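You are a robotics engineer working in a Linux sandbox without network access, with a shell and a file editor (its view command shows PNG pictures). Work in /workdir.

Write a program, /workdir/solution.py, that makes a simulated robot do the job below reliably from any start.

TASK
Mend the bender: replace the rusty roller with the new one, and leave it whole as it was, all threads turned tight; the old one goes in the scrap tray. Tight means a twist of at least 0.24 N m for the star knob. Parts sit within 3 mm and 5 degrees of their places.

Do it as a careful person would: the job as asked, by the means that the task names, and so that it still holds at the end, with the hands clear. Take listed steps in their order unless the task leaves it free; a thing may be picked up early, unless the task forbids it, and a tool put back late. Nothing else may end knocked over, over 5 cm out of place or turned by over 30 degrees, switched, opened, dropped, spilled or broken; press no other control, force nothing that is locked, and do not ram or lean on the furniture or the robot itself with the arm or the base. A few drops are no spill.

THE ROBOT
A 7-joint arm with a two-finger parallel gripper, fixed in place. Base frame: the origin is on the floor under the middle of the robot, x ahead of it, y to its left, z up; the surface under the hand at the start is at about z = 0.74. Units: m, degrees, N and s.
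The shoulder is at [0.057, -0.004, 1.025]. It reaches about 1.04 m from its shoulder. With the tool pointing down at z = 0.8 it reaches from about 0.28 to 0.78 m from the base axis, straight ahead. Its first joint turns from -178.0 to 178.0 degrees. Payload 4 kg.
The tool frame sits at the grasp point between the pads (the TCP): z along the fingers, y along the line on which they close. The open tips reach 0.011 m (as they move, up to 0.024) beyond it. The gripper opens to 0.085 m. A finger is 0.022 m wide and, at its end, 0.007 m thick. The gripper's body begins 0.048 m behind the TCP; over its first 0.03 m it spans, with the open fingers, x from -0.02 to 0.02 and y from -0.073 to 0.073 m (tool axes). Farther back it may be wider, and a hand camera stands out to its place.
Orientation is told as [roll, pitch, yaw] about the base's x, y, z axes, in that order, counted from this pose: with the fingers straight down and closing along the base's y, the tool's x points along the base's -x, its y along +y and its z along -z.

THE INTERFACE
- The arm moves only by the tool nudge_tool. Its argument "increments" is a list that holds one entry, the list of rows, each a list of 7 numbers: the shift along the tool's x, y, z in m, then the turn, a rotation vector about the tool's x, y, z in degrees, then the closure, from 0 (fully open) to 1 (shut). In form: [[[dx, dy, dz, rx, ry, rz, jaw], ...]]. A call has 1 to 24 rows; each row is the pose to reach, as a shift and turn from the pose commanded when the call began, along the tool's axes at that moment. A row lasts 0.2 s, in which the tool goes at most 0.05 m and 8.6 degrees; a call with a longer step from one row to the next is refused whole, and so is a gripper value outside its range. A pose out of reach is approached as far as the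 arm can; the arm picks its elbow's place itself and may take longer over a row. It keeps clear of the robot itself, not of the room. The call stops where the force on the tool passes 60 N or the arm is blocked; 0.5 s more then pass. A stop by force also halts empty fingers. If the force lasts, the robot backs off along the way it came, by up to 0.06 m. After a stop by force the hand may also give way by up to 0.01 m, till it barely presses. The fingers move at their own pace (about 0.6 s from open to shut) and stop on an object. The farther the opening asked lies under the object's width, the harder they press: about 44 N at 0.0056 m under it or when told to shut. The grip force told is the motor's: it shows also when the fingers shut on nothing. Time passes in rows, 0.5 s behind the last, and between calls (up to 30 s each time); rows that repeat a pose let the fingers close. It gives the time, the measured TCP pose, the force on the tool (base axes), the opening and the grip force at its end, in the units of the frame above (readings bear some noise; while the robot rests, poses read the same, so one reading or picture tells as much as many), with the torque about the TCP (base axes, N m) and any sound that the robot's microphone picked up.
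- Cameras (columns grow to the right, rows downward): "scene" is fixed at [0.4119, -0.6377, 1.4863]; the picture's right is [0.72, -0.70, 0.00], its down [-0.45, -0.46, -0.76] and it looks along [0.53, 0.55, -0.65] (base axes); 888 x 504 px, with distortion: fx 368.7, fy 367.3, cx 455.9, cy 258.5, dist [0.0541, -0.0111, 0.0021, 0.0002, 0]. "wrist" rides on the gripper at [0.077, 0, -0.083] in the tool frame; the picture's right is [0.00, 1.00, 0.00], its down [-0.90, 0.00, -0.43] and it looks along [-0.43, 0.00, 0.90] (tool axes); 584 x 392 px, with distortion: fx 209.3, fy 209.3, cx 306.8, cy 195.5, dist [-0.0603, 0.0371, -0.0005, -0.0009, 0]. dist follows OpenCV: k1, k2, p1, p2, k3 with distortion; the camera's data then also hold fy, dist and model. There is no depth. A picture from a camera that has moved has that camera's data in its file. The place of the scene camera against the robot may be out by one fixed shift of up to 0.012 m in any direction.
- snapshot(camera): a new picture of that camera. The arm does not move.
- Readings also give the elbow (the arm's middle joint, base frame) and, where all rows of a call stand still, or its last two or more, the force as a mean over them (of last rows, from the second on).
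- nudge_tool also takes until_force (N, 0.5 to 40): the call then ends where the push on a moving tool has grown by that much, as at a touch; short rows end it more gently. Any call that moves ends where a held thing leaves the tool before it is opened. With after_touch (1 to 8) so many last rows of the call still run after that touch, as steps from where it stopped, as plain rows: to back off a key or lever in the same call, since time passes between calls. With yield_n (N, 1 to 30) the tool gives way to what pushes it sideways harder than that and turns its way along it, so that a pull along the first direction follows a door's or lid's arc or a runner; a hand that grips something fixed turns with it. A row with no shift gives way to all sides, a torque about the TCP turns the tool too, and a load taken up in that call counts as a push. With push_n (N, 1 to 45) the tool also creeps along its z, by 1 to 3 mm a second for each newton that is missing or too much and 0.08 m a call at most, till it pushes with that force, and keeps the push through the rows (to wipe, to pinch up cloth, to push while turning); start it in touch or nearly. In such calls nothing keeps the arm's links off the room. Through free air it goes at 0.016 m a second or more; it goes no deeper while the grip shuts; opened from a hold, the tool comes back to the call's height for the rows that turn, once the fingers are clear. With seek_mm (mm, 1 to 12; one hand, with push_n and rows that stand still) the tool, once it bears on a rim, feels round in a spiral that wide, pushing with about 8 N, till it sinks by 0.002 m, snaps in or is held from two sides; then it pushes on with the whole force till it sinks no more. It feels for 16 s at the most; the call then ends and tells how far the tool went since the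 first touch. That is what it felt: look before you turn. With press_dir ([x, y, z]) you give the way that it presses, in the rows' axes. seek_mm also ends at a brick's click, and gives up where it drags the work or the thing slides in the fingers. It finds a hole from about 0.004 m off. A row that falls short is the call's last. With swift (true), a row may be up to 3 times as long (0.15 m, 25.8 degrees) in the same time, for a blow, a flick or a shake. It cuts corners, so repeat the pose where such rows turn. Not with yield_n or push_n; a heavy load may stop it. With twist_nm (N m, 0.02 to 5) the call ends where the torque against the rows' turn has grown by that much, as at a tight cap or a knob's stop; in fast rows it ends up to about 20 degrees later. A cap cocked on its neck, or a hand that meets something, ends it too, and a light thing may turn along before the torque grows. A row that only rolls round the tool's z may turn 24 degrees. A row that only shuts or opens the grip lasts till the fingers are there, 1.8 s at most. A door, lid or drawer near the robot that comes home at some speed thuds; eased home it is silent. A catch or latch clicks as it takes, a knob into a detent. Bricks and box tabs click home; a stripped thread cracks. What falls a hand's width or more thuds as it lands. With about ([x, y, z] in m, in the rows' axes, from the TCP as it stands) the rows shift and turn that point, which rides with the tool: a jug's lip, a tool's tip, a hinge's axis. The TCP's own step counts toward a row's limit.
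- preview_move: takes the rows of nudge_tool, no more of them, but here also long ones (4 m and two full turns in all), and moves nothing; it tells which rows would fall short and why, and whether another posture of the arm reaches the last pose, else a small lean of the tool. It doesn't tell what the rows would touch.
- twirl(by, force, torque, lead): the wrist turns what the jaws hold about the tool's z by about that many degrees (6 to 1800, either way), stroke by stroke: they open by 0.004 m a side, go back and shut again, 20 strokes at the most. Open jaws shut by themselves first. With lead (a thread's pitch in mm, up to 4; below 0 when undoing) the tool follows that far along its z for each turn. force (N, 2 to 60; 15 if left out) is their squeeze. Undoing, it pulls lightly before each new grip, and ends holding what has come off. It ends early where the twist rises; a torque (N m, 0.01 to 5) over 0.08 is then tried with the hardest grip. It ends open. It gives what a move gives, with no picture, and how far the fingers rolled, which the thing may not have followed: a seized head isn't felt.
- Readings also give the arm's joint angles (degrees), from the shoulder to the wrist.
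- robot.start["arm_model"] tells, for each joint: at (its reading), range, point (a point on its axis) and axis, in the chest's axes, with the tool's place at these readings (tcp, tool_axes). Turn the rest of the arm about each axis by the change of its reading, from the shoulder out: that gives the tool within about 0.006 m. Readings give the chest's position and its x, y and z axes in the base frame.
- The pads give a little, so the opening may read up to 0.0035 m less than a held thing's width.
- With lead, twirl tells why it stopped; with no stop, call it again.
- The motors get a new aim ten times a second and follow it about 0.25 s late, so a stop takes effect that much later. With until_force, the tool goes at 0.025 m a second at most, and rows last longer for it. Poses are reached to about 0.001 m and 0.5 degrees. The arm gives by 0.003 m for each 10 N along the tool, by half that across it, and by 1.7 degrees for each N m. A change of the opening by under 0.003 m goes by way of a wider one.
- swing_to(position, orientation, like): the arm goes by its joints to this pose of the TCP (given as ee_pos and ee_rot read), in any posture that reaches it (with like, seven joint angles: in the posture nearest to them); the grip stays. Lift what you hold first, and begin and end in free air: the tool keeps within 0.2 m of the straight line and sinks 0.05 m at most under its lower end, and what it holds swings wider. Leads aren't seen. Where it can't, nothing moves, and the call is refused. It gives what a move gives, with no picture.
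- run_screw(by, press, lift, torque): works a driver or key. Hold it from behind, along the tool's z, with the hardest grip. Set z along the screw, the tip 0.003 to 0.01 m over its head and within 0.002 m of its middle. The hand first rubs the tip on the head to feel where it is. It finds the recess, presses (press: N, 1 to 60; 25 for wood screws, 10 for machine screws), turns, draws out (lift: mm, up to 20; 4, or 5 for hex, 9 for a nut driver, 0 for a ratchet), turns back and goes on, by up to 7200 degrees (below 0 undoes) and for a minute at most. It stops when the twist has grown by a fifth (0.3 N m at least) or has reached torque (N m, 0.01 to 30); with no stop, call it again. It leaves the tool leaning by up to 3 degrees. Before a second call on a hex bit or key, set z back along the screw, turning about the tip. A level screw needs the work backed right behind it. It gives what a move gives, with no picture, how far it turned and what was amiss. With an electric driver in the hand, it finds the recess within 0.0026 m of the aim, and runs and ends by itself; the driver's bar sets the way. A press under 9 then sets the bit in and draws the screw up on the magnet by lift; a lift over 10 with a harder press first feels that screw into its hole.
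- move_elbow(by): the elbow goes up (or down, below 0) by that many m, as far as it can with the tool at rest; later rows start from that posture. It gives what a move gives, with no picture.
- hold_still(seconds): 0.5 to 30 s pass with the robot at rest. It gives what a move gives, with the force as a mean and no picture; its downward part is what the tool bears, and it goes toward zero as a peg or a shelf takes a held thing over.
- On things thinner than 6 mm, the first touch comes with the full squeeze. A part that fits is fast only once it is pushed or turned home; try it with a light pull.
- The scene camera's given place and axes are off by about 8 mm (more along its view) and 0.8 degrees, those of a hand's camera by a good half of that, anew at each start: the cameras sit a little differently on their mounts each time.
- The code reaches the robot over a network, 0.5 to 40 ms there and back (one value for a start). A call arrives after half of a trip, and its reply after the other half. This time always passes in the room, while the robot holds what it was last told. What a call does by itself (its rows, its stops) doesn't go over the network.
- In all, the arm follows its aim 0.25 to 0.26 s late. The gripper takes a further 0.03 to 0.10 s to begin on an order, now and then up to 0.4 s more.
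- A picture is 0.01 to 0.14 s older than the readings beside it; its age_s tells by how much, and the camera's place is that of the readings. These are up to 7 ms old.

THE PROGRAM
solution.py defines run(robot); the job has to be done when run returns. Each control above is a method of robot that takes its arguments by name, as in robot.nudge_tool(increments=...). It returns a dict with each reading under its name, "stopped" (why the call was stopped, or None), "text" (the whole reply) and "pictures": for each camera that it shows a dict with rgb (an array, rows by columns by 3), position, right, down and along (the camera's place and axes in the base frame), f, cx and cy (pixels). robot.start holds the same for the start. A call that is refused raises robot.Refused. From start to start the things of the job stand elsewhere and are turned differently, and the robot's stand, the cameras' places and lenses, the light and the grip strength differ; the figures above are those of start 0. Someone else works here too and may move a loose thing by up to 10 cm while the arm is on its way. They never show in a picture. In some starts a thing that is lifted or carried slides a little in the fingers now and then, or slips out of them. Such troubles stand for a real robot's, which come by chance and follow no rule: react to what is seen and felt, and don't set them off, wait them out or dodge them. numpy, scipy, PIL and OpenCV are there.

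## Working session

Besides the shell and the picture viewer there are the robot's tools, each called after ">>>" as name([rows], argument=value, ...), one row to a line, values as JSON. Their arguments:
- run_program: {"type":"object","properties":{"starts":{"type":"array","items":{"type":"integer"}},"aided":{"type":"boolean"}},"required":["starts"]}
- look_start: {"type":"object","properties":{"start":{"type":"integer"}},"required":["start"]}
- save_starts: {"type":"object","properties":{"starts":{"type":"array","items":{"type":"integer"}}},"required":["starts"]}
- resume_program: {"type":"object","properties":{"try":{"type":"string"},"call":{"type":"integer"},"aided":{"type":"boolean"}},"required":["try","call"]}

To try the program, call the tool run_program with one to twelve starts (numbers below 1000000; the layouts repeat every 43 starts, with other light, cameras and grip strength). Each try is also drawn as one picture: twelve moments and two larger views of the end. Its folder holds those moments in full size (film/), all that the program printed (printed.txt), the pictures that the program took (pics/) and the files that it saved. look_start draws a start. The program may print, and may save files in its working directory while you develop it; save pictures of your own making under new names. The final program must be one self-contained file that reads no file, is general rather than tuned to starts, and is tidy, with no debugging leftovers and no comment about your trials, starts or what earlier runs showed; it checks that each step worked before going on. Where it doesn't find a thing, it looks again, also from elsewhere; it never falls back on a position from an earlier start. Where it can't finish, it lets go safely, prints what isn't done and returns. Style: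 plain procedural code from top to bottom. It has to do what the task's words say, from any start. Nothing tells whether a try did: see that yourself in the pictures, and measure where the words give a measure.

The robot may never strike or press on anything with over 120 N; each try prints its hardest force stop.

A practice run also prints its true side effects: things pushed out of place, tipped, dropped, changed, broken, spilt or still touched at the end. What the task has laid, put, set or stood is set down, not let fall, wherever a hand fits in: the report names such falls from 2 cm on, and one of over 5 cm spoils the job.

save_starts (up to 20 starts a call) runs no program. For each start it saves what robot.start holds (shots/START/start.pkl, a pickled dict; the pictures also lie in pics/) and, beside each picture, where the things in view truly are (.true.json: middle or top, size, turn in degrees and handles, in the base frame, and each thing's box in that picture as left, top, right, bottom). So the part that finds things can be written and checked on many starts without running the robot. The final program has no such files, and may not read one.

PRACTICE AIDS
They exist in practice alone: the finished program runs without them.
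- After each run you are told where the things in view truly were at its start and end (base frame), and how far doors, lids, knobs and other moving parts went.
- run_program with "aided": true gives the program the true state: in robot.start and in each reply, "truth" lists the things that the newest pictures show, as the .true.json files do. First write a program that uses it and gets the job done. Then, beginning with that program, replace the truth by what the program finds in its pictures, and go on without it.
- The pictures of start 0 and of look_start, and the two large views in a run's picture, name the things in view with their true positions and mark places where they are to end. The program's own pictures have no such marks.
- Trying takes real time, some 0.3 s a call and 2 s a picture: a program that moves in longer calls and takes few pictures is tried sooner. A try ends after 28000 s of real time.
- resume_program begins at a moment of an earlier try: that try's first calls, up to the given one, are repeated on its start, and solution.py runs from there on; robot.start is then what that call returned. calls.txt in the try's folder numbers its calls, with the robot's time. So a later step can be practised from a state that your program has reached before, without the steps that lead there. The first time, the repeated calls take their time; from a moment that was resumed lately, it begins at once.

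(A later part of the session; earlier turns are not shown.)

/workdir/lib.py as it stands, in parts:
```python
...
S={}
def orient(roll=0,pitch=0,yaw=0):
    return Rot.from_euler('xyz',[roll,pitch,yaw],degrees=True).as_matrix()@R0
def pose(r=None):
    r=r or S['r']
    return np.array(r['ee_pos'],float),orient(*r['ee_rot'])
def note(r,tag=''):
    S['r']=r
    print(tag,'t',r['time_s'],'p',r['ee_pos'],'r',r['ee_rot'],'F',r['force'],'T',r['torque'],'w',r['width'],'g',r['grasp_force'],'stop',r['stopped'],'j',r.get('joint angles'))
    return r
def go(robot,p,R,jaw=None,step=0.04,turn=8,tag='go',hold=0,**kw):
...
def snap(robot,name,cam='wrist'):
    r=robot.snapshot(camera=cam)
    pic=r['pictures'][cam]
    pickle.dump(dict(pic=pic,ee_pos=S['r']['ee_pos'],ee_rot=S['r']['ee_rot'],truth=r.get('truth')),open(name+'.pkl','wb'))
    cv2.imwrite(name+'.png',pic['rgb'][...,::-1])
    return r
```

>>> run_program(starts=[1], aided=true)

```text
start 1: the program ran to its end; ended at 21 s after 23 calls; force stops 0; side effects: none; picture: runs/005_start1/film.png
truly, at the start (base frame, m): roller middle [0.638, 0.083, 0.776], turned -90.0 degrees; brass collar middle [0.638, 0.083, 0.799], turned -90.0 degrees; roller middle [0.44, 0.086, 0.756], turned 116.0 degrees; brass collar middle [0.638, -0.033, 0.799], turned -90.0 degrees; bridge bar middle [0.638, 0.025, 0.811], turned -90.0 degrees; star knob middle [0.638, 0.083, 0.827], turned -90.0 degrees; star knob middle [0.638, -0.033, 0.827], turned -90.0 degrees; rusty roller middle [0.638, -0.033, 0.776], turned -90.0 degrees; scrap tray top [0.648, -0.305, 0.744], turned -90.0 degrees; bender crank middle [0.719, 0.054, 0.823], turned to 0.0 degrees (shut 0.0, open 360.0)
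truly, at the end (base frame, m): roller middle [0.638, 0.083, 0.776], turned -90.0 degrees; roller middle [0.44, 0.086, 0.756], turned 116.0 degrees; brass collar middle [0.638, -0.033, 0.799], turned -90.0 degrees; bridge bar middle [0.638, 0.025, 0.811], turned -90.0 degrees; star knob middle [0.638, 0.083, 0.827], turned -90.0 degrees; star knob middle [0.638, -0.033, 0.827], turned -90.0 degrees; rusty roller middle [0.638, -0.033, 0.776], turned -90.0 degrees; scrap tray top [0.648, -0.305, 0.744], turned -90.0 degrees; scrap tray middle [0.648, -0.305, 0.757], turned -90.0 degrees; bender leaflet middle [0.97, -0.144, 0.873], turned -88.0 degrees; bender crank middle [0.719, 0.054, 0.823], turned to 0.0 degrees (shut 0.0, open 360.0)
truly, parts that move: bender crank turns from 0 (shut) to 360 (open) degrees: 0 at the start, 0 to 0 on the way, 0 at the end
: [0.3, 0.0, 0.0]
torque: [0.03, -0.01, -0.01]
width: 0.0853
grasp_force: 0.1
joint angles: [-0.3, 27.1, -4.7, 79.6, 2.0, 73.4, 175.6]
elbow: [0.2502, -0.0055, 1.4019]
joints allow a turn about the tool's z of: [360.0, 0.0]
chest position: [0.0001, -0.0, 1.025]
chest axes: [[1.0, 0.0, 0.0], [0.0, 1.0, 0.0], [0.0, 0.0, 1.0]]
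dict_keys(['stopped', 'text', 'time_s', 'ee_pos', 'ee_rot', 'force', 'torque', 'width', 'grasp_force', 'joint angles', 'elbow', "joints allow a turn about the tool's z of", 'chest position', 'chest axes', 'truth', 'pictures'])
taken
dict_keys(['stopped', 'text', 'taken', 'truth', 'pictures'])
go t 3.6 p [0.6379, 0.024, 0.8907] r [0.0, 0.1, 0.0] F [0.0, -0.6, 0.7] T [0.0, 0.0, 0.01] w 0.0853 g 0.1 stop None j [-5.5, 45.1, -15.4, 69.6, 11.8, 66.9, 169.8]
go t 4.8 p [0.6388, -0.0342, 0.8613] r [0.0, 0.0, 0.0] F [0.4, 0.0, -0.2] T [0.01, 0.03, 0.0] w 0.0853 g 0.1 stop None j [-15.8, 48.6, -24.7, 71.4, 20.3, 64.2, 169.7]
go t 6.0 p [0.5579, -0.0313, 0.8617] r [-0.3, -0.3, 0.1] F [-0.3, -0.5, 0.0] T [0.02, 0.02, 0.0] w 0.0853 g 0.0 stop None j [-21.7, 40.2, -29.8, 90.8, 23.4, 55.0, 164.4]
go t 8.7 p [0.5766, -0.0327, 0.8091] r [0.3, -44.9, -0.3] F [-0.6, -0.4, 0.1] T [0.01, 0.0, 0.03] w 0.0853 g 0.0 stop None j [16.7, 44.7, 32.1, 135.5, 28.3, -47.5, 148.7]
go t 9.9 p [0.5768, 0.0809, 0.811] r [-0.2, -45.0, 0.0] F [0.6, 0.4, 0.0] T [-0.02, 0.01, -0.05] w 0.0853 g 0.1 stop None j [38.8, 44.7, 32.5, 133.9, 9.5, -37.6, 146.8]
go t 11.5 p [0.5783, 0.0845, 0.9616] r [-0.1, -45.0, 0.1] F [1.0, 0.1, -0.3] T [-0.02, -0.02, -0.01] w 0.0853 g 0.1 stop None j [46.3, 18.4, 38.6, 126.8, 16.2, -5.9, 149.5]
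go t 14.2 p [0.703, -0.2011, 0.9504] r [0.4, -29.8, 0.2] F [0.1, 0.1, -0.3] T [-0.02, 0.04, -0.02] w 0.0853 g 0.1 stop None j [-51.4, 49.2, -57.3, 79.3, 46.6, 44.1, 169.5]
go t 16.1 p [0.7394, -0.1183, 0.9979] r [-0.2, -20.3, -0.5] F [0.7, -0.9, 0.0] T [-0.01, -0.03, 0.01] w 0.0853 g 0.1 stop None j [-32.9, 50.3, -54.4, 58.1, 43.1, 67.7, 167.8]
go t 19.4 p [0.72, -0.2854, 0.9543] r [0.0, -19.9, 0.0] F [0.5, -0.5, 0.3] T [0.03, 0.02, -0.01] w 0.0853 g 0.1 stop None j [-47.9, 76.4, -105.4, 50.8, 90.5, 90.5, 175.3]
go t 20.2 p [0.7141, -0.2887, 0.9574] r [-0.2, -19.5, -0.4] F [0.3, -0.7, 0.1] T [0.07, 0.01, 0.01] w 0.0853 g 0.0 stop None j [-48.4, 75.9, -105.2, 51.2, 90.1, 91.1, 174.9]
go t 21.1 p [0.7141, -0.2889, 0.9574] r [-0.2, -19.5, -0.4] F [0.3, -0.5, -0.4] T [0.01, 0.01, 0.01] w 0.0853 g 0.0 stop None j [-48.4, 75.9, -105.2, 51.2, 90.1, 91.1, 174.9]
```

```bash
cd /workdir; ls runs/005_start1 runs/005_start1/*/; cat runs/005_start1/calls.txt | cut -c1-200; head -c 3000 runs/005_start1/printed.txt
```

```text
runs/005_start1:
a0.pkl
a0.png
a1.pkl
a1.png
a2.pkl
a2.png
a3.pkl
a3.png
a4.pkl
a4.png
a5.pkl
a5.png
a6.pkl
a6.png
a7.pkl
a7.png
calls.txt
film
film.png
pics
printed.txt
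s1.pkl
s1.png
s2.pkl
s2.png
s3.pkl
s3.png
solution.py

runs/005_start1/film/:
00_0s.png
01_4s.png
02_4s.png
03_9s.png
04_14s.png
05_14s.png
06_19s.png
07_19s.png
08_20s.png
09_21s.png
10_21s.png
11_21s.png

runs/005_start1/pics/:
000_scene.json
000_scene.png
000_wrist.json
000_wrist.png
002_wrist.json
002_wrist.png
004_wrist.json
004_wrist.png
005_scene.json
005_scene.png
007_wrist.json
007_wrist.png
011_wrist.json
011_wrist.png
013_wrist.json
013_wrist.png
017_wrist.json
017_wrist.png
019_wrist.json
019_wrist.png
022_wrist.json
022_wrist.png
024_scene.json
024_scene.png
026_scene.json
026_scene.png
1 2.2 s nudge_tool
2 2.2 s snapshot
3 3.6 s nudge_tool
4 3.6 s snapshot
5 3.6 s snapshot
6 4.8 s nudge_tool
7 4.8 s snapshot
8 6.0 s nudge_tool
9 8.7 s nudge_tool
10 8.7 s snapshot
11 9.9 s nudge_tool
12 9.9 s snapshot
13 11.5 s nudge_tool
14 14.2 s nudge_tool
15 14.2 s snapshot
16 16.1 s nudge_tool
17 16.2 s snapshot
18 19.4 s nudge_tool
19 19.4 s snapshot
20 20.2 s nudge_tool
21 20.2 s snapshot
22 21.1 s nudge_tool
23 21.1 s snapshot
[{'name': 'roller', 'centre': [0.638, 0.083, 0.776], 'size': [0.052, 0.052, 0.032], 'yaw': -90.0, 'tilt': 0, 'foot_top_z': [0.76, 0.792]}, {'name': 'brass collar', 'centre': [0.638, 0.083, 0.799], 'size': [0.03, 0.03, 0.014], 'yaw': -90.0, 'tilt': 0, 'foot_top_z': [0.792, 0.806]}, {'name': 'roller', 'centre': [0.44, 0.086, 0.756], 'size': [0.052, 0.052, 0.032], 'yaw': 116.0, 'tilt': 0, 'foot_top_z': [0.74, 0.772]}, {'name': 'brass collar', 'centre': [0.638, -0.033, 0.799], 'size': [0.03, 0.03, 0.014], 'yaw': -90.0, 'tilt': 0, 'foot_top_z': [0.792, 0.806]}, {'name': 'bridge bar', 'centre': [0.638, 0.025, 0.811], 'size': [0.164, 0.03, 0.008], 'yaw': -90.0, 'tilt': 0, 'foot_top_z': [0.807, 0.815]}, {'name': 'star knob', 'centre': [0.638, 0.083, 0.827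], 'size': [0.036, 0.034, 0.024], 'yaw': -90.0, 'tilt': 0, 'foot_top_z': [0.815, 0.839]}, {'name': 'star knob', 'centre': [0.638, -0.033, 0.827], 'size': [0.036, 0.034, 0.024], 'yaw': -90.0, 'tilt': 0, 'foot_top_z': [0.815, 0.839]}, {'name': 'rusty roller', 'centre': [0.638, -0.033, 0.776], 'size': [0.052, 0.052, 0.032], 'yaw': -90.0, 'tilt': 0, 'foot_top_z': [0.76, 0.792]}, {'name': 'scrap tray', 'top': [0.648, -0.305, 0.744], 'size': [0.144, 0.114], 'yaw': -90.0}, {'name': 'bender crank', 'centre': [0.719, 0.054, 0.823], 'handles': [[0.762, 0.122, 0.895]], 'moves': 'turns', 'axis': [0.0, 0.0, 1.0], 'pivot': [0.7, 0.025, 0.74], 'now': 0.0, 'shut_open': [0.0, 360.0]}]
go t 2.2 p [0.551, 0.0245, 1.0007] r [0.2, 0.0, 0.0] F [0.3, 0.0, 0.0] T [0.03, -0.01, -0.01] w 0.0853 g 0.1 stop None j [-0.3, 27.1, -4.7, 79.6, 2.0, 73.4, 175.6]
time_s: 2.2
ee_pos: [0.551, 0.0245, 1.0007]
ee_rot: [0.2, 0.0, 0.0]
force: [0.3, 0.0, 0.0]
torque: [0.03, -0.01, -0.01]
width: 0.0853
grasp_force: 0.1
joint angles: [-0.3, 27.1, -4.7, 79.6, 2.0, 73.4, 175.6]
elbow: [0.2502, -0.0055, 1.4019]
joints allow a turn about the tool's z of: [360.0, 0.0]
chest position: [0.0001, -0.0, 1.025]
chest axes: [[1.0, 0.0, 0.0], [0.0, 1.0, 0.0], [0.0, 0.0, 1.0]]
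dict_keys(['stopped', 'text', 'time_s', 'ee_pos', 'ee_rot', 'force', 'torque', 'width', 'grasp_force', 'joint angles', 'elbow', "joints allow a turn about the tool's z of", 'chest position', 'chest axes', 'truth', 'pictures'])
taken
dict_keys(['stopped', 'text', 'taken', 'truth', 'pictures'])
go t 3.6 p [0.6379, 0.024, 0.8907] r [0.0, 0.1, 0.0] F [0.0, -0.6, 0.7] T [0.0, 0.0, 0.01] w 0.0853 g 0.1 stop None j [-5.5, 45.1, -15.4, 69.6, 11.8, 66.9, 169.8]
go t 4.8 p [0.6388, -0.0342, 0.8613] r [0.0, 0.0, 0.0] F [0.4, 0.0, -0.2] T [0.01, 0.03, 0.0] w 0.0853 g 0.1 stop None j [-15.8, 48.6, -24.7, 71.4, 20.3, 64.2, 169.7]
go t 6.0 p [0.5579, -0.0313, 0.8617] r [-0.3, -0.3, 0.1] F [-0.3, -0.5, 0.0] T [0.02, 0.02, 0.0] w 0.0853 g 0.0 stop None j [-21.7, 40.2, -29.8, 90.8, 23.4, 55.0, 164.4]
go t 8.7 p [0.5766, -0.0327, 0.8091] r [0.3, -44.9, -0.3] F [-0.6, -0.4, 0.1] T [0.01, 0.0, 0.03] w 0.0853 g 0.0 stop None j [16.7, 44.7, 32.1, 135.5, 28.3, -47.5, 148.7]
go t 9.9 p [0.5768, 0.0809, 0.811] r [
```

View /workdir/runs/005_start1/film.png

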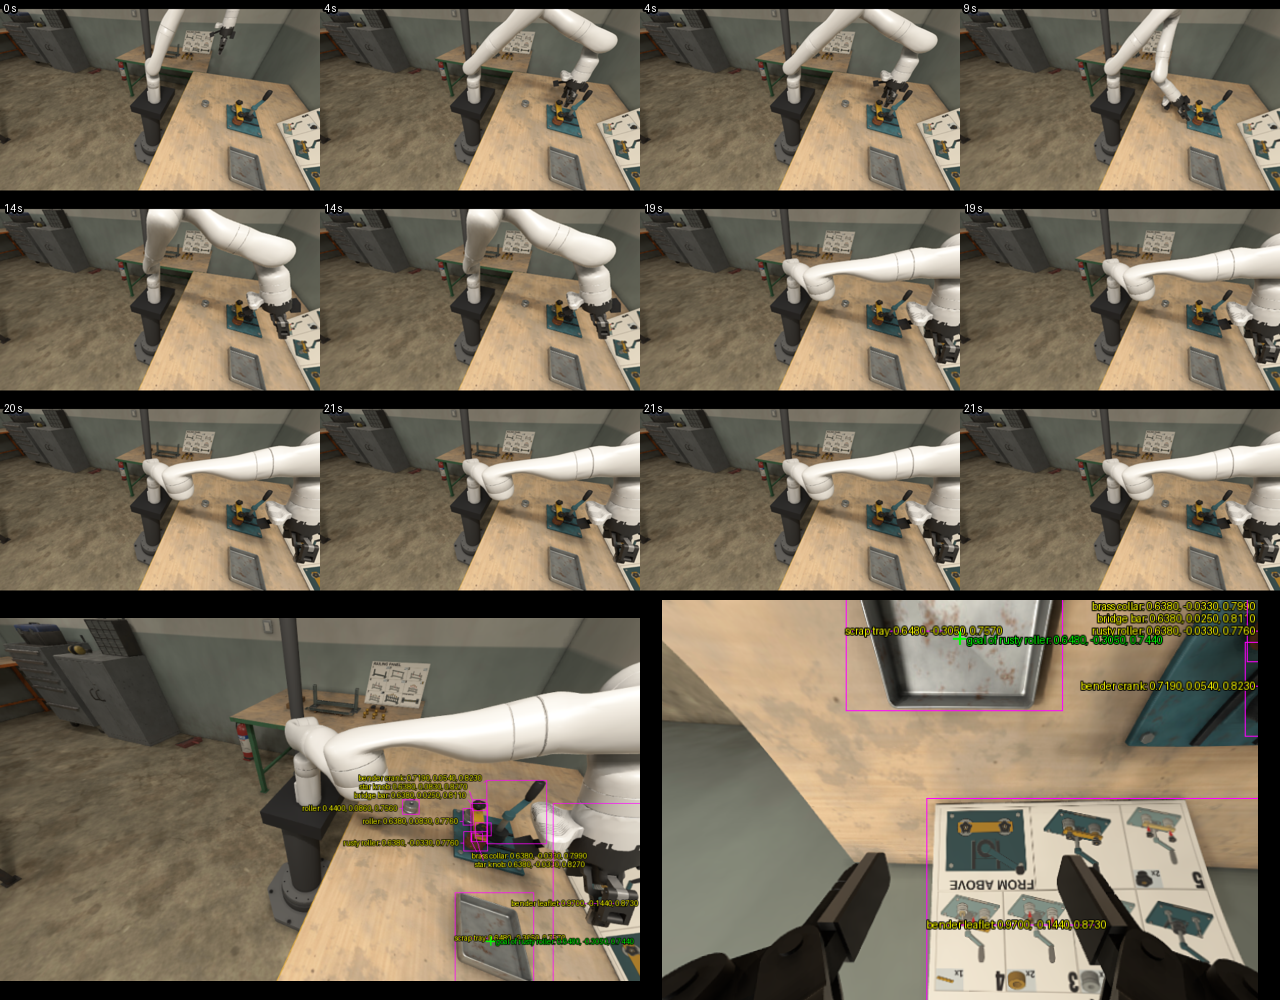

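```bash
cd /workdir; cat > grid.py <<'E'
import sys,cv2,numpy as np
out,cols,sc=sys.argv[1],int(sys.argv[2]),float(sys.argv[3])
ims=[]
for f in sys.argv[4:]:
    im=cv2.resize(cv2.imread(f),None,fx=sc,fy=sc,interpolation=cv2.INTER_CUBIC if sc>1 else cv2.INTER_AREA)
    cv2.putText(im,'/'.join(f.split('/')[-3:]),(4,14),0,0.45,(0,255,0),1)
    ims.append(im)
H=max(i.shape[0] for i in ims);W=max(i.shape[1] for i in ims)
ims=[cv2.copyMakeBorder(i,0,H-i.shape[0],0,W-i.shape[1],0) for i in ims]
while len(ims)%cols: ims.append(ims[0]*0)
cv2.imwrite(out,np.vstack([np.hstack(ims[i:i+cols]) for i in range(0,len(ims),cols)]))
E
python3 grid.py v/g.png 2 1.6 runs/005_start1/a{1,2,3,4}.png; python3 -c "
import cv2,numpy as np
a=[cv2.resize(cv2.imread(f'runs/005_start1/a{i}.png')[::-1,::-1],None,fx=2,fy=2,interpolation=cv2.INTER_CUBIC) for i in (5,6)]
cv2.imwrite('v/g2.png',np.vstack(a))
import pickle
a=pickle.load(open('shots/0/start.pkl','rb'))['pictures']['scene']['rgb'][190:410,420:640,::-1]
cv2.imwrite('v/g3.png',cv2.resize(a,None,fx=4,fy=4,interpolation=cv2.INTER_CUBIC))
"
```

```text
(no output)
```

View /workdir/v/g.png

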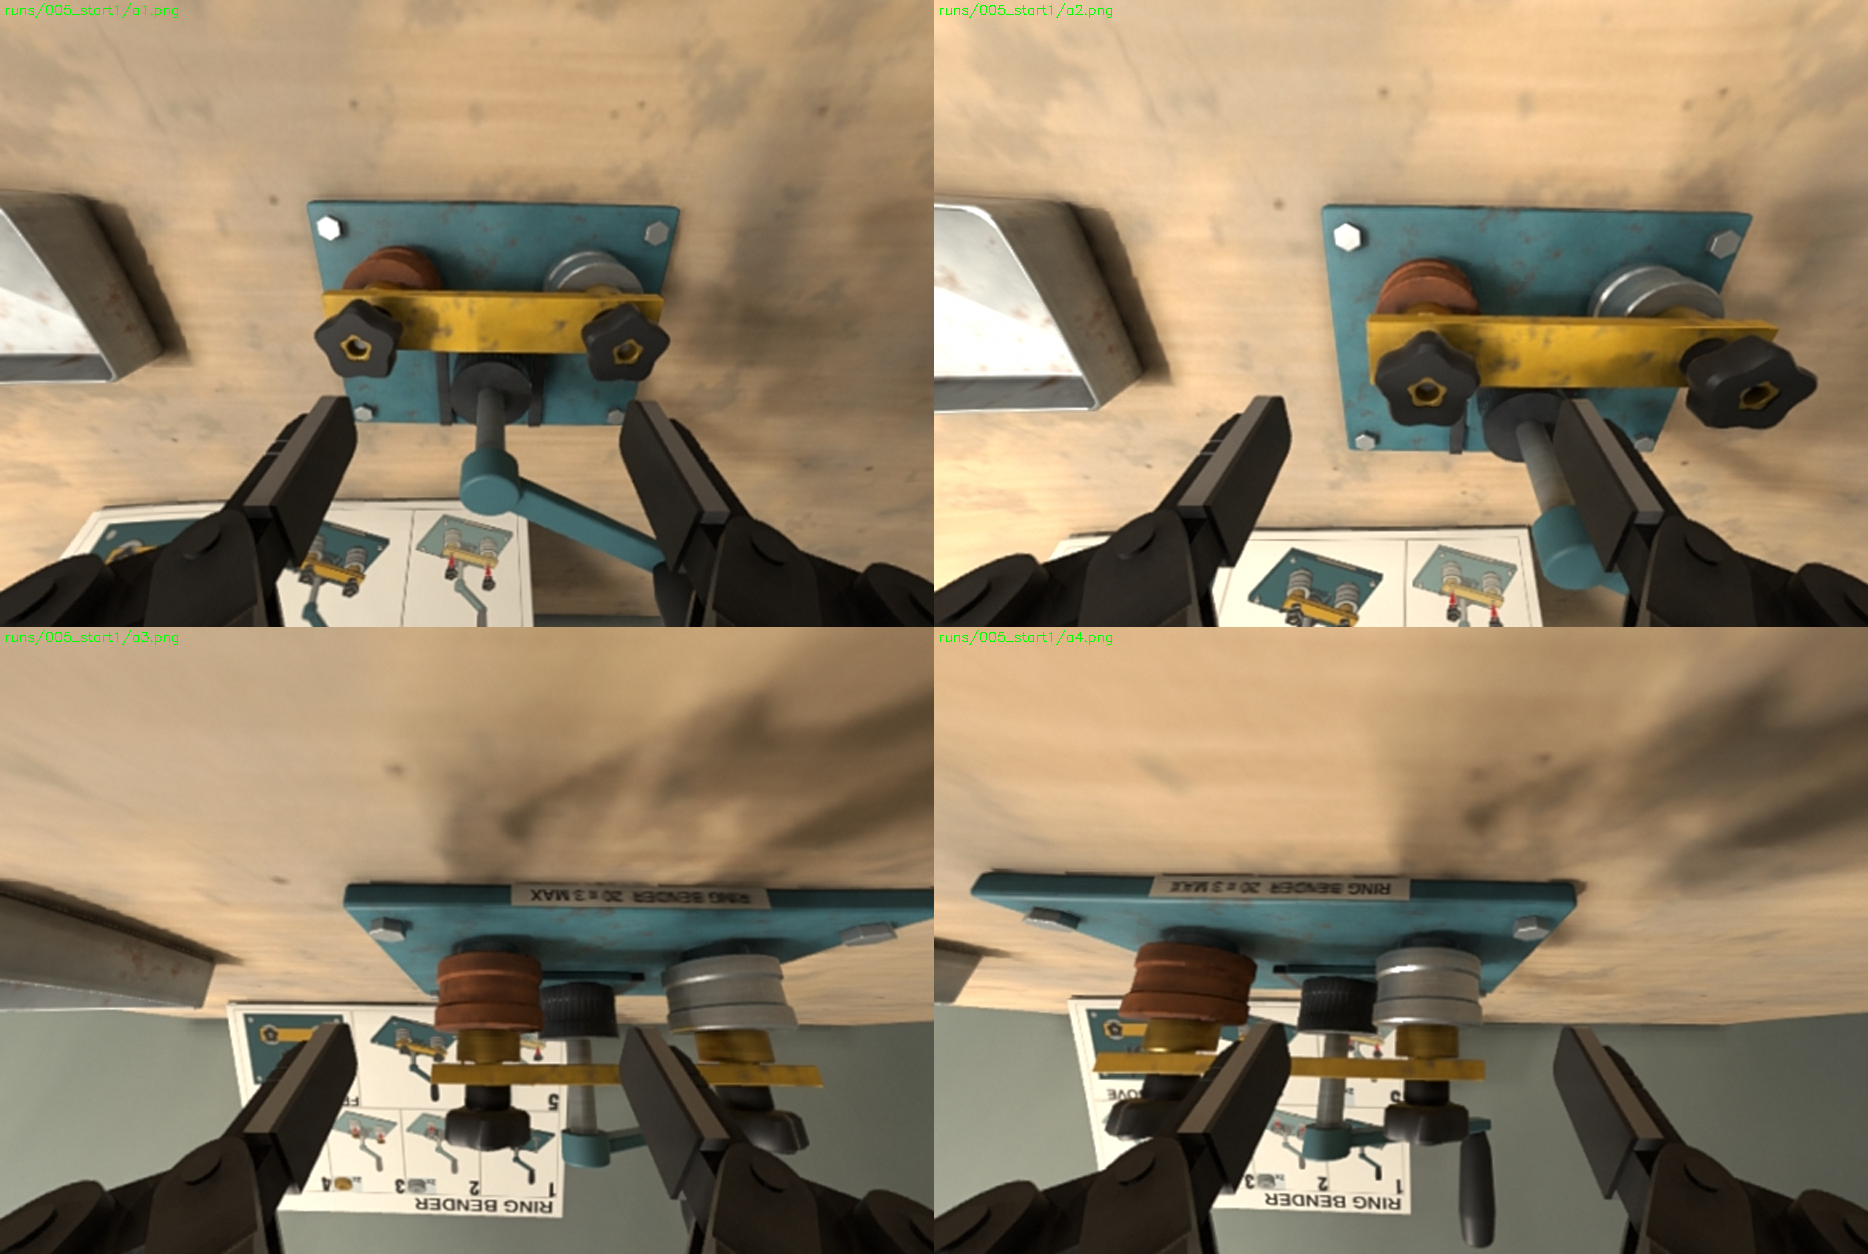

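View /workdir/v/g2.png

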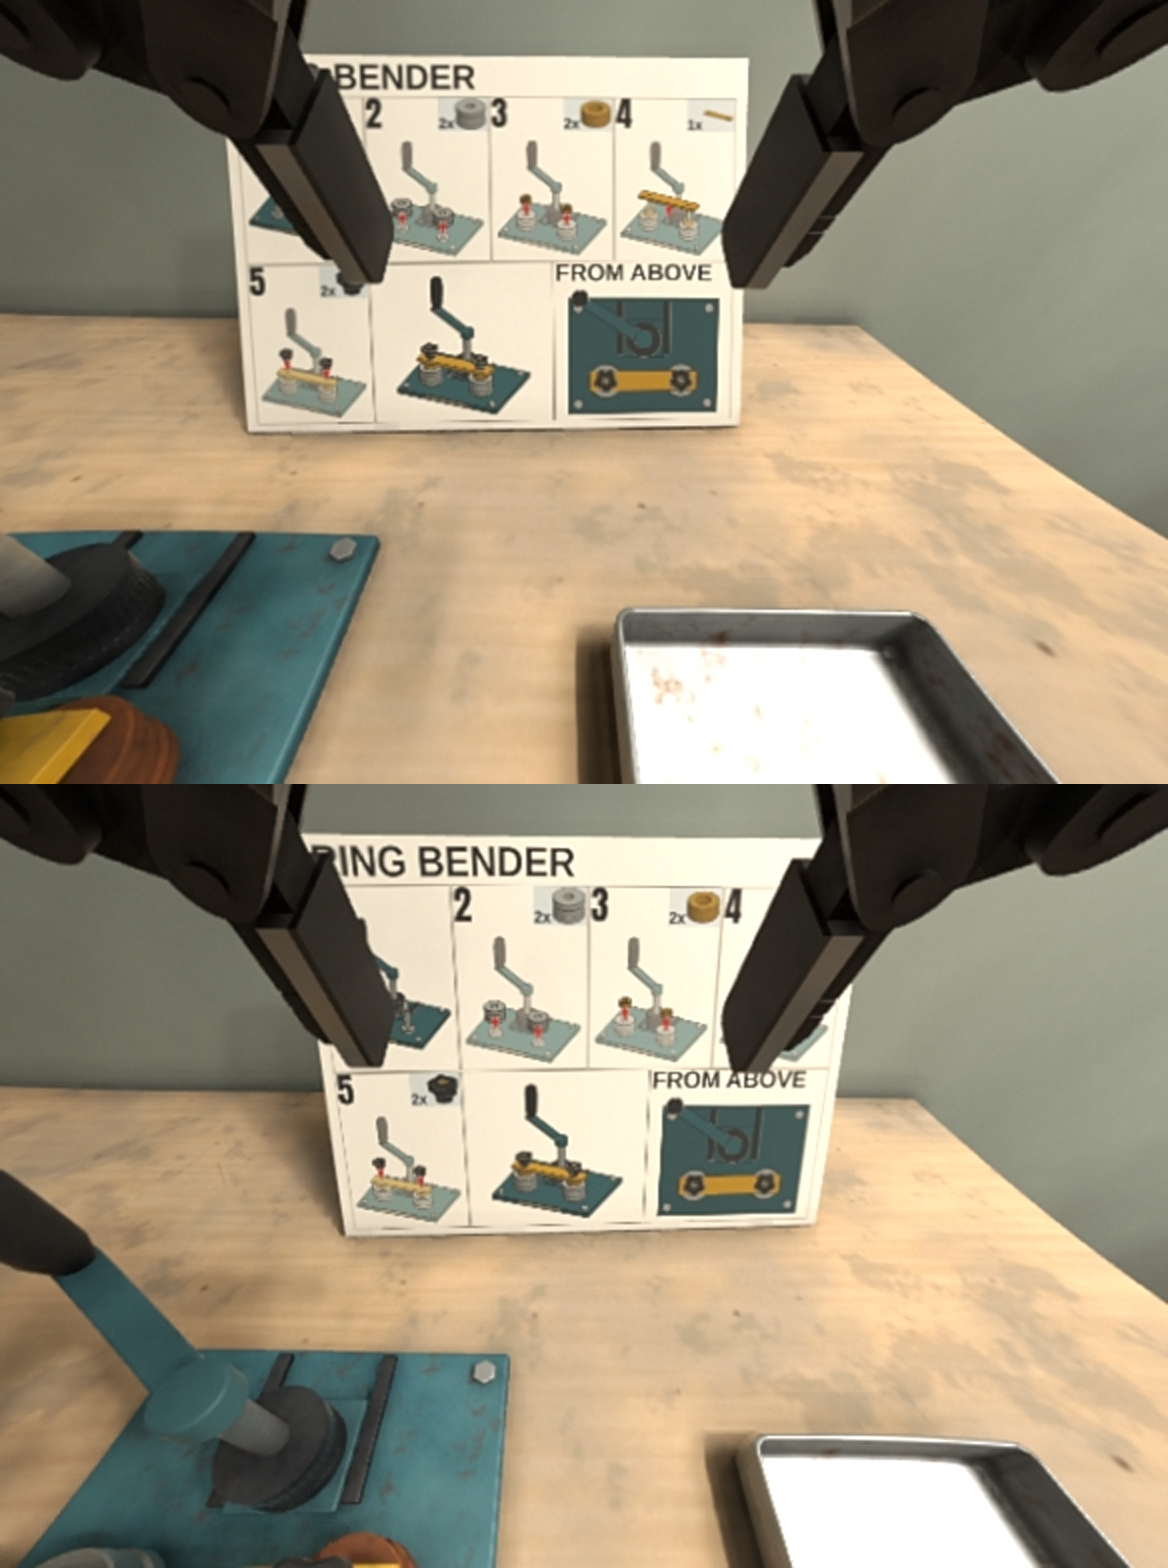

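```bash
cd /workdir; cat >> lib.py <<'E'
def fine(robot,p,R,n=3,tol=0.0003):
    for i in range(n):
        q,Q=pose()
        if np.linalg.norm(q-p)<tol and Rot.from_matrix(Q.T@R).magnitude()<np.radians(0.2): break
        go(robot,p,R,tag='fine')
def tr(r,name):
    return [t for t in r.get('truth',[]) if t['name']==name]
def grip(robot,jaw):
    S['jaw']=jaw
    return note(robot.nudge_tool(increments=[[[0,0,0,0,0,0,jaw]]*2]),'grip')
E
cat lib.py > solution.py; cat >> solution.py <<'E'
def run(robot):
    S['r']=robot.start; S['jaw']=0
    c=np.array([0.638,0.025,0.811])
    R=orient(0,0,-90)
    r=note(robot.swing_to(position=[0.55,0.025,1.0],orientation=[0,0,-90],like=[0,27,0,80,0,73,90]),'swing'); print(r['text'])
    snap(robot,'b0');snap(robot,'s0','scene')
    for j in (0.2,0.4,0.6,0.8,1.0,0.5,0.3): grip(robot,j)
    p=c+[0,-0.058,0.06]
    go(robot,p,R); 
    note(robot.hold_still(seconds=0.5),'still')
    fine(robot,p,R)
    snap(robot,'b1');snap(robot,'s1','scene')
    p=np.array([0.638,-0.033,0.838])
    go(robot,p,R,step=0.015); fine(robot,p,R)
    snap(robot,'b2')
    r=grip(robot,0.7)
    snap(robot,'b3');snap(robot,'s3','scene')
    r=note(robot.twirl(by=-360,force=30,lead=-1.25),'twirl'); print(r['text'])
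    r=snap(robot,'b4'); print(tr(r,'star knob'))
    r=note(robot.twirl(by=-1800,force=20,lead=-1.25),'twirl'); print(r['text'])
    r=snap(robot,'b5'); print(tr(r,'star knob'));snap(robot,'s5','scene')
E
```

```text
(no output)
```

>>> run_program(starts=[1], aided=true)

```text
start 1: the program ran to its end; ended at 134 s after 28 calls; force stops 0; side effects: none; picture: runs/006_start1/film.png
truly, at the start (base frame, m): roller middle [0.638, 0.083, 0.776], turned -90.0 degrees; brass collar middle [0.638, 0.083, 0.799], turned -90.0 degrees; roller middle [0.44, 0.086, 0.756], turned 116.0 degrees; brass collar middle [0.638, -0.033, 0.799], turned -90.0 degrees; bridge bar middle [0.638, 0.025, 0.811], turned -90.0 degrees; star knob middle [0.638, 0.083, 0.827], turned -90.0 degrees; star knob middle [0.638, -0.033, 0.827], turned -90.0 degrees; rusty roller middle [0.638, -0.033, 0.776], turned -90.0 degrees; scrap tray top [0.648, -0.305, 0.744], turned -90.0 degrees; bender crank middle [0.719, 0.054, 0.823], turned to 0.0 degrees (shut 0.0, open 360.0)
truly, at the end (base frame, m): roller middle [0.638, 0.083, 0.776], turned -90.0 degrees; brass collar middle [0.638, 0.083, 0.799], turned -90.0 degrees; roller middle [0.44, 0.086, 0.756], turned 116.0 degrees; brass collar middle [0.638, -0.033, 0.799], turned -90.0 degrees; bridge bar middle [0.638, 0.025, 0.811], turned -90.0 degrees; star knob middle [0.638, 0.083, 0.827], turned -90.0 degrees; star knob middle [0.638, -0.033, 0.831], turned 1.0 degrees; rusty roller middle [0.638, -0.033, 0.776], turned -90.0 degrees; scrap tray top [0.648, -0.305, 0.744], turned -90.0 degrees; bender crank middle [0.719, 0.054, 0.823], turned to 0.0 degrees (shut 0.0, open 360.0); scrap tray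 middle [0.648, -0.305, 0.757], turned -90.0 degrees; bender leaflet middle [0.97, -0.144, 0.873], turned -88.0 degrees
truly, parts that move: bender crank turns from 0 (shut) to 360 (open) degrees: 0 at the start, 0 to 0 on the way, 0 at the end
01, -0.02, -0.01] w 0.0597 g 0.1 stop None j [-3.0, 45.0, 1.2, 71.9, -1.4, 62.9, 94.5]
fine t 16.6 p [0.6372, -0.0336, 0.8696] r [0.0, -0.1, -90.0] F [-0.3, -0.3, -1.5] T [0.02, -0.05, 0.01] w 0.0597 g 0.0 stop None j [-2.6, 45.1, 1.5, 71.9, -1.1, 63.1, 94.1]
go t 17.8 p [0.6384, -0.0315, 0.8383] r [0.0, -0.1, -90.0] F [0.4, 0.4, -0.5] T [0.02, 0.03, 0.02] w 0.0597 g 0.1 stop None j [-2.6, 47.4, 1.2, 73.6, -1.0, 59.0, 93.9]
fine t 18.6 p [0.6381, -0.0329, 0.8379] r [0.0, 0.0, -90.0] F [0.0, -0.9, 0.9] T [0.02, 0.01, -0.01] w 0.0597 g 0.0 stop None j [-2.8, 47.3, 1.2, 73.7, -1.0, 58.9, 94.0]
grip t 20.5 p [0.638, -0.0329, 0.8379] r [0.1, 0.0, -90.0] F [-0.1, -0.3, 0.6] T [-0.01, 0.01, 0.01] w 0.0341 g 35.5 stop None j [-2.8, 47.3, 1.2, 73.8, -1.0, 58.8, 94.0]
twirl t 58.9 p [0.638, -0.0336, 0.8398] r [-1.2, 0.0, -89.9] F [-1.0, 0.4, 0.0] T [0.04, 0.0, 0.0] w 0.051 g 0.0 stop None j [-7.9, 48.6, -8.8, 71.6, 7.6, 61.5, 88.4]
time_s: 58.9
ee_pos: [0.638, -0.0336, 0.8398]
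ee_rot: [-1.2, 0.0, -89.9]
force: [-1.0, 0.4, 0.0]
mean force: [0.02, 0.05, 0.0]
torque: [0.04, 0.0, 0.0]
width: 0.051
grasp_force: 0.0
joint angles: [-7.9, 48.6, -8.8, 71.6, 7.6, 61.5, 88.4]
elbow: [0.3696, -0.0478, 1.303]
chest position: [0.0001, -0.0, 1.025]
chest axes: [[1.0, 0.0, 0.0], [0.0, 1.0, 0.0], [0.0, 0.0, 1.0]]
fingers rolled: -360.0
strokes: 4
[{'name': 'star knob', 'centre': [0.638, 0.083, 0.827], 'size': [0.036, 0.034, 0.024], 'yaw': -90.0, 'tilt': 0, 'foot_top_z': [0.815, 0.839]}, {'name': 'star knob', 'centre': [0.638, -0.033, 0.828], 'size': [0.036, 0.034, 0.024], 'yaw': -90.0, 'tilt': 0, 'foot_top_z': [0.816, 0.84]}]
twirl t 133.8 p [0.6385, -0.0331, 0.8426] r [-0.4, 0.4, 0.4] F [0.2, 0.5, 0.1] T [-0.01, 0.01, 0.03] w 0.051 g 0.0 stop None j [-21.4, 53.4, -38.1, 71.7, 33.3, 66.1, 161.6]
time_s: 133.8
ee_pos: [0.6385, -0.0331, 0.8426]
ee_rot: [-0.4, 0.4, 0.4]
force: [0.2, 0.5, 0.1]
mean force: [-0.08, -0.14, 0.07]
torque: [-0.01, 0.01, 0.03]
width: 0.051
grasp_force: 0.0
joint angles: [-21.4, 53.4, -38.1, 71.7, 33.3, 66.1, 161.6]
elbow: [0.3695, -0.1286, 1.2803]
chest position: [0.0001, -0.0, 1.025]
chest axes: [[1.0, 0.0, 0.0], [0.0, 1.0, 0.0], [0.0, 0.0, 1.0]]
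fingers rolled: -810.0
strokes: 6
[{'name': 'star knob', 'centre': [0.638, 0.083, 0.827], 'size': [0.036, 0.034, 0.024], 'yaw': -90.0, 'tilt': 0, 'foot_top_z': [0.815, 0.839]}, {'name': 'star knob', 'centre': [0.638, -0.033, 0.831], 'size': [0.036, 0.034, 0.024], 'yaw': 1.0, 'tilt': 0, 'foot_top_z': [0.819, 0.843]}]
```

```bash
cd /workdir; cat runs/006_start1/printed.txt | head -32 | cut -c1-220; cat runs/006_start1/calls.txt; python3 grid.py v/g.png 3 1.1 runs/006_start1/b{0,1,2,3,4,5}.png; python3 -c "
import cv2,numpy as np
a=[cv2.resize(cv2.imread(f'runs/006_start1/s{i}.png')[60:380,560:840],None,fx=2.3,fy=2.3,interpolation=cv2.INTER_CUBIC) for i in (0,3,5)]
cv2.imwrite('v/g2.png',np.hstack(a))"
```

```text
swing t 3.3 p [0.5504, 0.0244, 1.0004] r [0.0, 0.2, -90.0] F [0.2, 0.0, -0.1] T [0.03, -0.02, -0.01] w 0.0853 g 0.1 stop None j [3.7, 26.7, 1.7, 80.0, -1.1, 73.2, 88.2]
time_s: 3.3
ee_pos: [0.5504, 0.0244, 1.0004]
ee_rot: [0.0, 0.2, -90.0]
force: [0.2, 0.0, -0.1]
torque: [0.03, -0.02, -0.01]
width: 0.0853
grasp_force: 0.1
joint angles: [3.7, 26.7, 1.7, 80.0, -1.1, 73.2, 88.2]
elbow: [0.2482, 0.0085, 1.4019]
chest position: [0.0001, -0.0, 1.025]
chest axes: [[1.0, 0.0, 0.0], [0.0, 1.0, 0.0], [0.0, 0.0, 1.0]]
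grip t 4.6 p [0.5501, 0.0246, 1.0] r [0.0, 0.2, -89.9] F [0.1, 0.1, 0.2] T [-0.01, -0.03, 0.0] w 0.068 g 0.0 stop None j [3.7, 26.7, 1.7, 80.1, -1.0, 73.2, 88.2]
grip t 5.8 p [0.5501, 0.0246, 1.0] r [0.0, 0.2, -89.9] F [0.2, 0.1, 0.3] T [-0.02, -0.04, 0.05] w 0.0513 g 0.3 stop None j [3.7, 26.7, 1.7, 80.1, -1.0, 73.2, 88.2]
grip t 6.9 p [0.5501, 0.0246, 1.0] r [0.0, 0.2, -89.9] F [-1.2, -0.2, -0.1] T [-0.03, -0.01, 0.0] w 0.0342 g 0.0 stop None j [3.7, 26.7, 1.7, 80.1, -1.0, 73.2, 88.2]
grip t 8.1 p [0.5501, 0.0246, 1.0] r [0.0, 0.2, -89.9] F [0.1, 0.3, 0.4] T [0.01, 0.0, 0.0] w 0.017 g 0.0 stop None j [3.7, 26.7, 1.7, 80.1, -1.0, 73.2, 88.2]
grip t 9.2 p [0.5501, 0.0246, 1.0] r [0.0, 0.2, -89.9] F [0.2, 0.3, -0.9] T [0.01, 0.01, 0.0] w 0.0001 g 33.4 stop None j [3.7, 26.7, 1.7, 80.1, -1.0, 73.2, 88.2]
grip t 10.5 p [0.5501, 0.0246, 1.0] r [0.0, 0.2, -89.9] F [-0.1, 0.3, 0.6] T [0.0, 0.0, -0.02] w 0.0423 g 0.0 stop None j [3.7, 26.7, 1.7, 80.1, -1.0, 73.2, 88.2]
grip t 11.7 p [0.5501, 0.0246, 1.0] r [0.0, 0.2, -89.9] F [0.3, 0.0, 0.6] T [0.01, 0.0, -0.02] w 0.0597 g 0.1 stop None j [3.7, 26.7, 1.7, 80.1, -1.0, 73.2, 88.2]
go t 13.2 p [0.6386, -0.0341, 0.8731] r [-0.2, -0.2, -90.0] F [0.4, -0.3, 1.1] T [-0.01, 0.02, 0.0] w 0.0597 g 0.1 stop None j [-2.6, 45.1, 1.6, 71.1, -1.0, 63.9, 94.2]
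still t 14.2 p [0.6376, -0.0341, 0.8724] r [-0.1, -0.3, -90.0] F [0.2, 0.2, 0.4] T [0.02, 0.0, 0.04] w 0.0597 g 0.0 stop None j [-2.5, 45.0, 1.6, 71.5, -1.0, 63.5, 94.1]
fine t 15.0 p [0.6383, -0.0325, 0.8713] r [-0.1, -0.3, -90.0] F [-0.3, 0.3, 0.5] T [-0.01, -0.01, -0.03] w 0.0597 g 0.1 stop None j [-2.4, 45.1, 1.6, 71.5, -1.0, 63.5, 94.0]
fine t 15.7 p [0.638, -0.0334, 0.8707] r [0.2, 0.4, -90.0] F [-0.3, 1.1, 0.5] T [-0.01, -0.02, -0.01] w 0.0597 g 0.1 stop None j [-3.0, 45.0, 1.2, 71.9, -1.4, 62.9, 94.5]
fine t 16.6 p [0.6372, -0.0336, 0.8696] r [0.0, -0.1, -90.0] F [-0.3, -0.3, -1.5] T [0.02, -0.05, 0.01] w 0.0597 g 0.0 stop None j [-2.6, 45.1, 1.5, 71.9, -1.1, 63.1, 94.1]
go t 17.8 p [0.6384, -0.0315, 0.8383] r [0.0, -0.1, -90.0] F [0.4, 0.4, -0.5] T [0.02, 0.03, 0.02] w 0.0597 g 0.1 stop None j [-2.6, 47.4, 1.2, 73.6, -1.0, 59.0, 93.9]
fine t 18.6 p [0.6381, -0.0329, 0.8379] r [0.0, 0.0, -90.0] F [0.0, -0.9, 0.9] T [0.02, 0.01, -0.01] w 0.0597 g 0.0 stop None j [-2.8, 47.3, 1.2, 73.7, -1.0, 58.9, 94.0]
grip t 20.5 p [0.638, -0.0329, 0.8379] r [0.1, 0.0, -90.0] F [-0.1, -0.3, 0.6] T [-0.01, 0.01, 0.01] w 0.0341 g 35.5 stop None j [-2.8, 47.3, 1.2, 73.8, -1.0, 58.8, 94.0]
twirl t 58.9 p [0.638, -0.0336, 0.8398] r [-1.2, 0.0, -89.9] F [-1.0, 0.4, 0.0] T [0.04, 0.0, 0.0] w 0.051 g 0.0 stop None j [-7.9, 48.6, -8.8, 71.6, 7.6, 61.5, 88.4]
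time_s: 58.9
ee_pos: [0.638, -0.0336, 0.8398]
ee_rot: [-1.2, 0.0, -89.9]
force: [-1.0, 0.4, 0.0]
1 3.3 s swing_to
2 3.4 s snapshot
3 3.4 s snapshot
4 4.6 s nudge_tool
5 5.8 s nudge_tool
6 6.9 s nudge_tool
7 8.1 s nudge_tool
8 9.2 s nudge_tool
9 10.5 s nudge_tool
10 11.7 s nudge_tool
11 13.2 s nudge_tool
12 14.2 s hold_still
13 15.0 s nudge_tool
14 15.7 s nudge_tool
15 16.6 s nudge_tool
16 16.6 s snapshot
17 16.6 s snapshot
18 17.8 s nudge_tool
19 18.6 s nudge_tool
20 18.6 s snapshot
21 20.5 s nudge_tool
22 20.5 s snapshot
23 20.6 s snapshot
24 58.9 s twirl
25 59.0 s snapshot
26 133.8 s twirl
27 133.8 s snapshot
28 133.9 s snapshot
```

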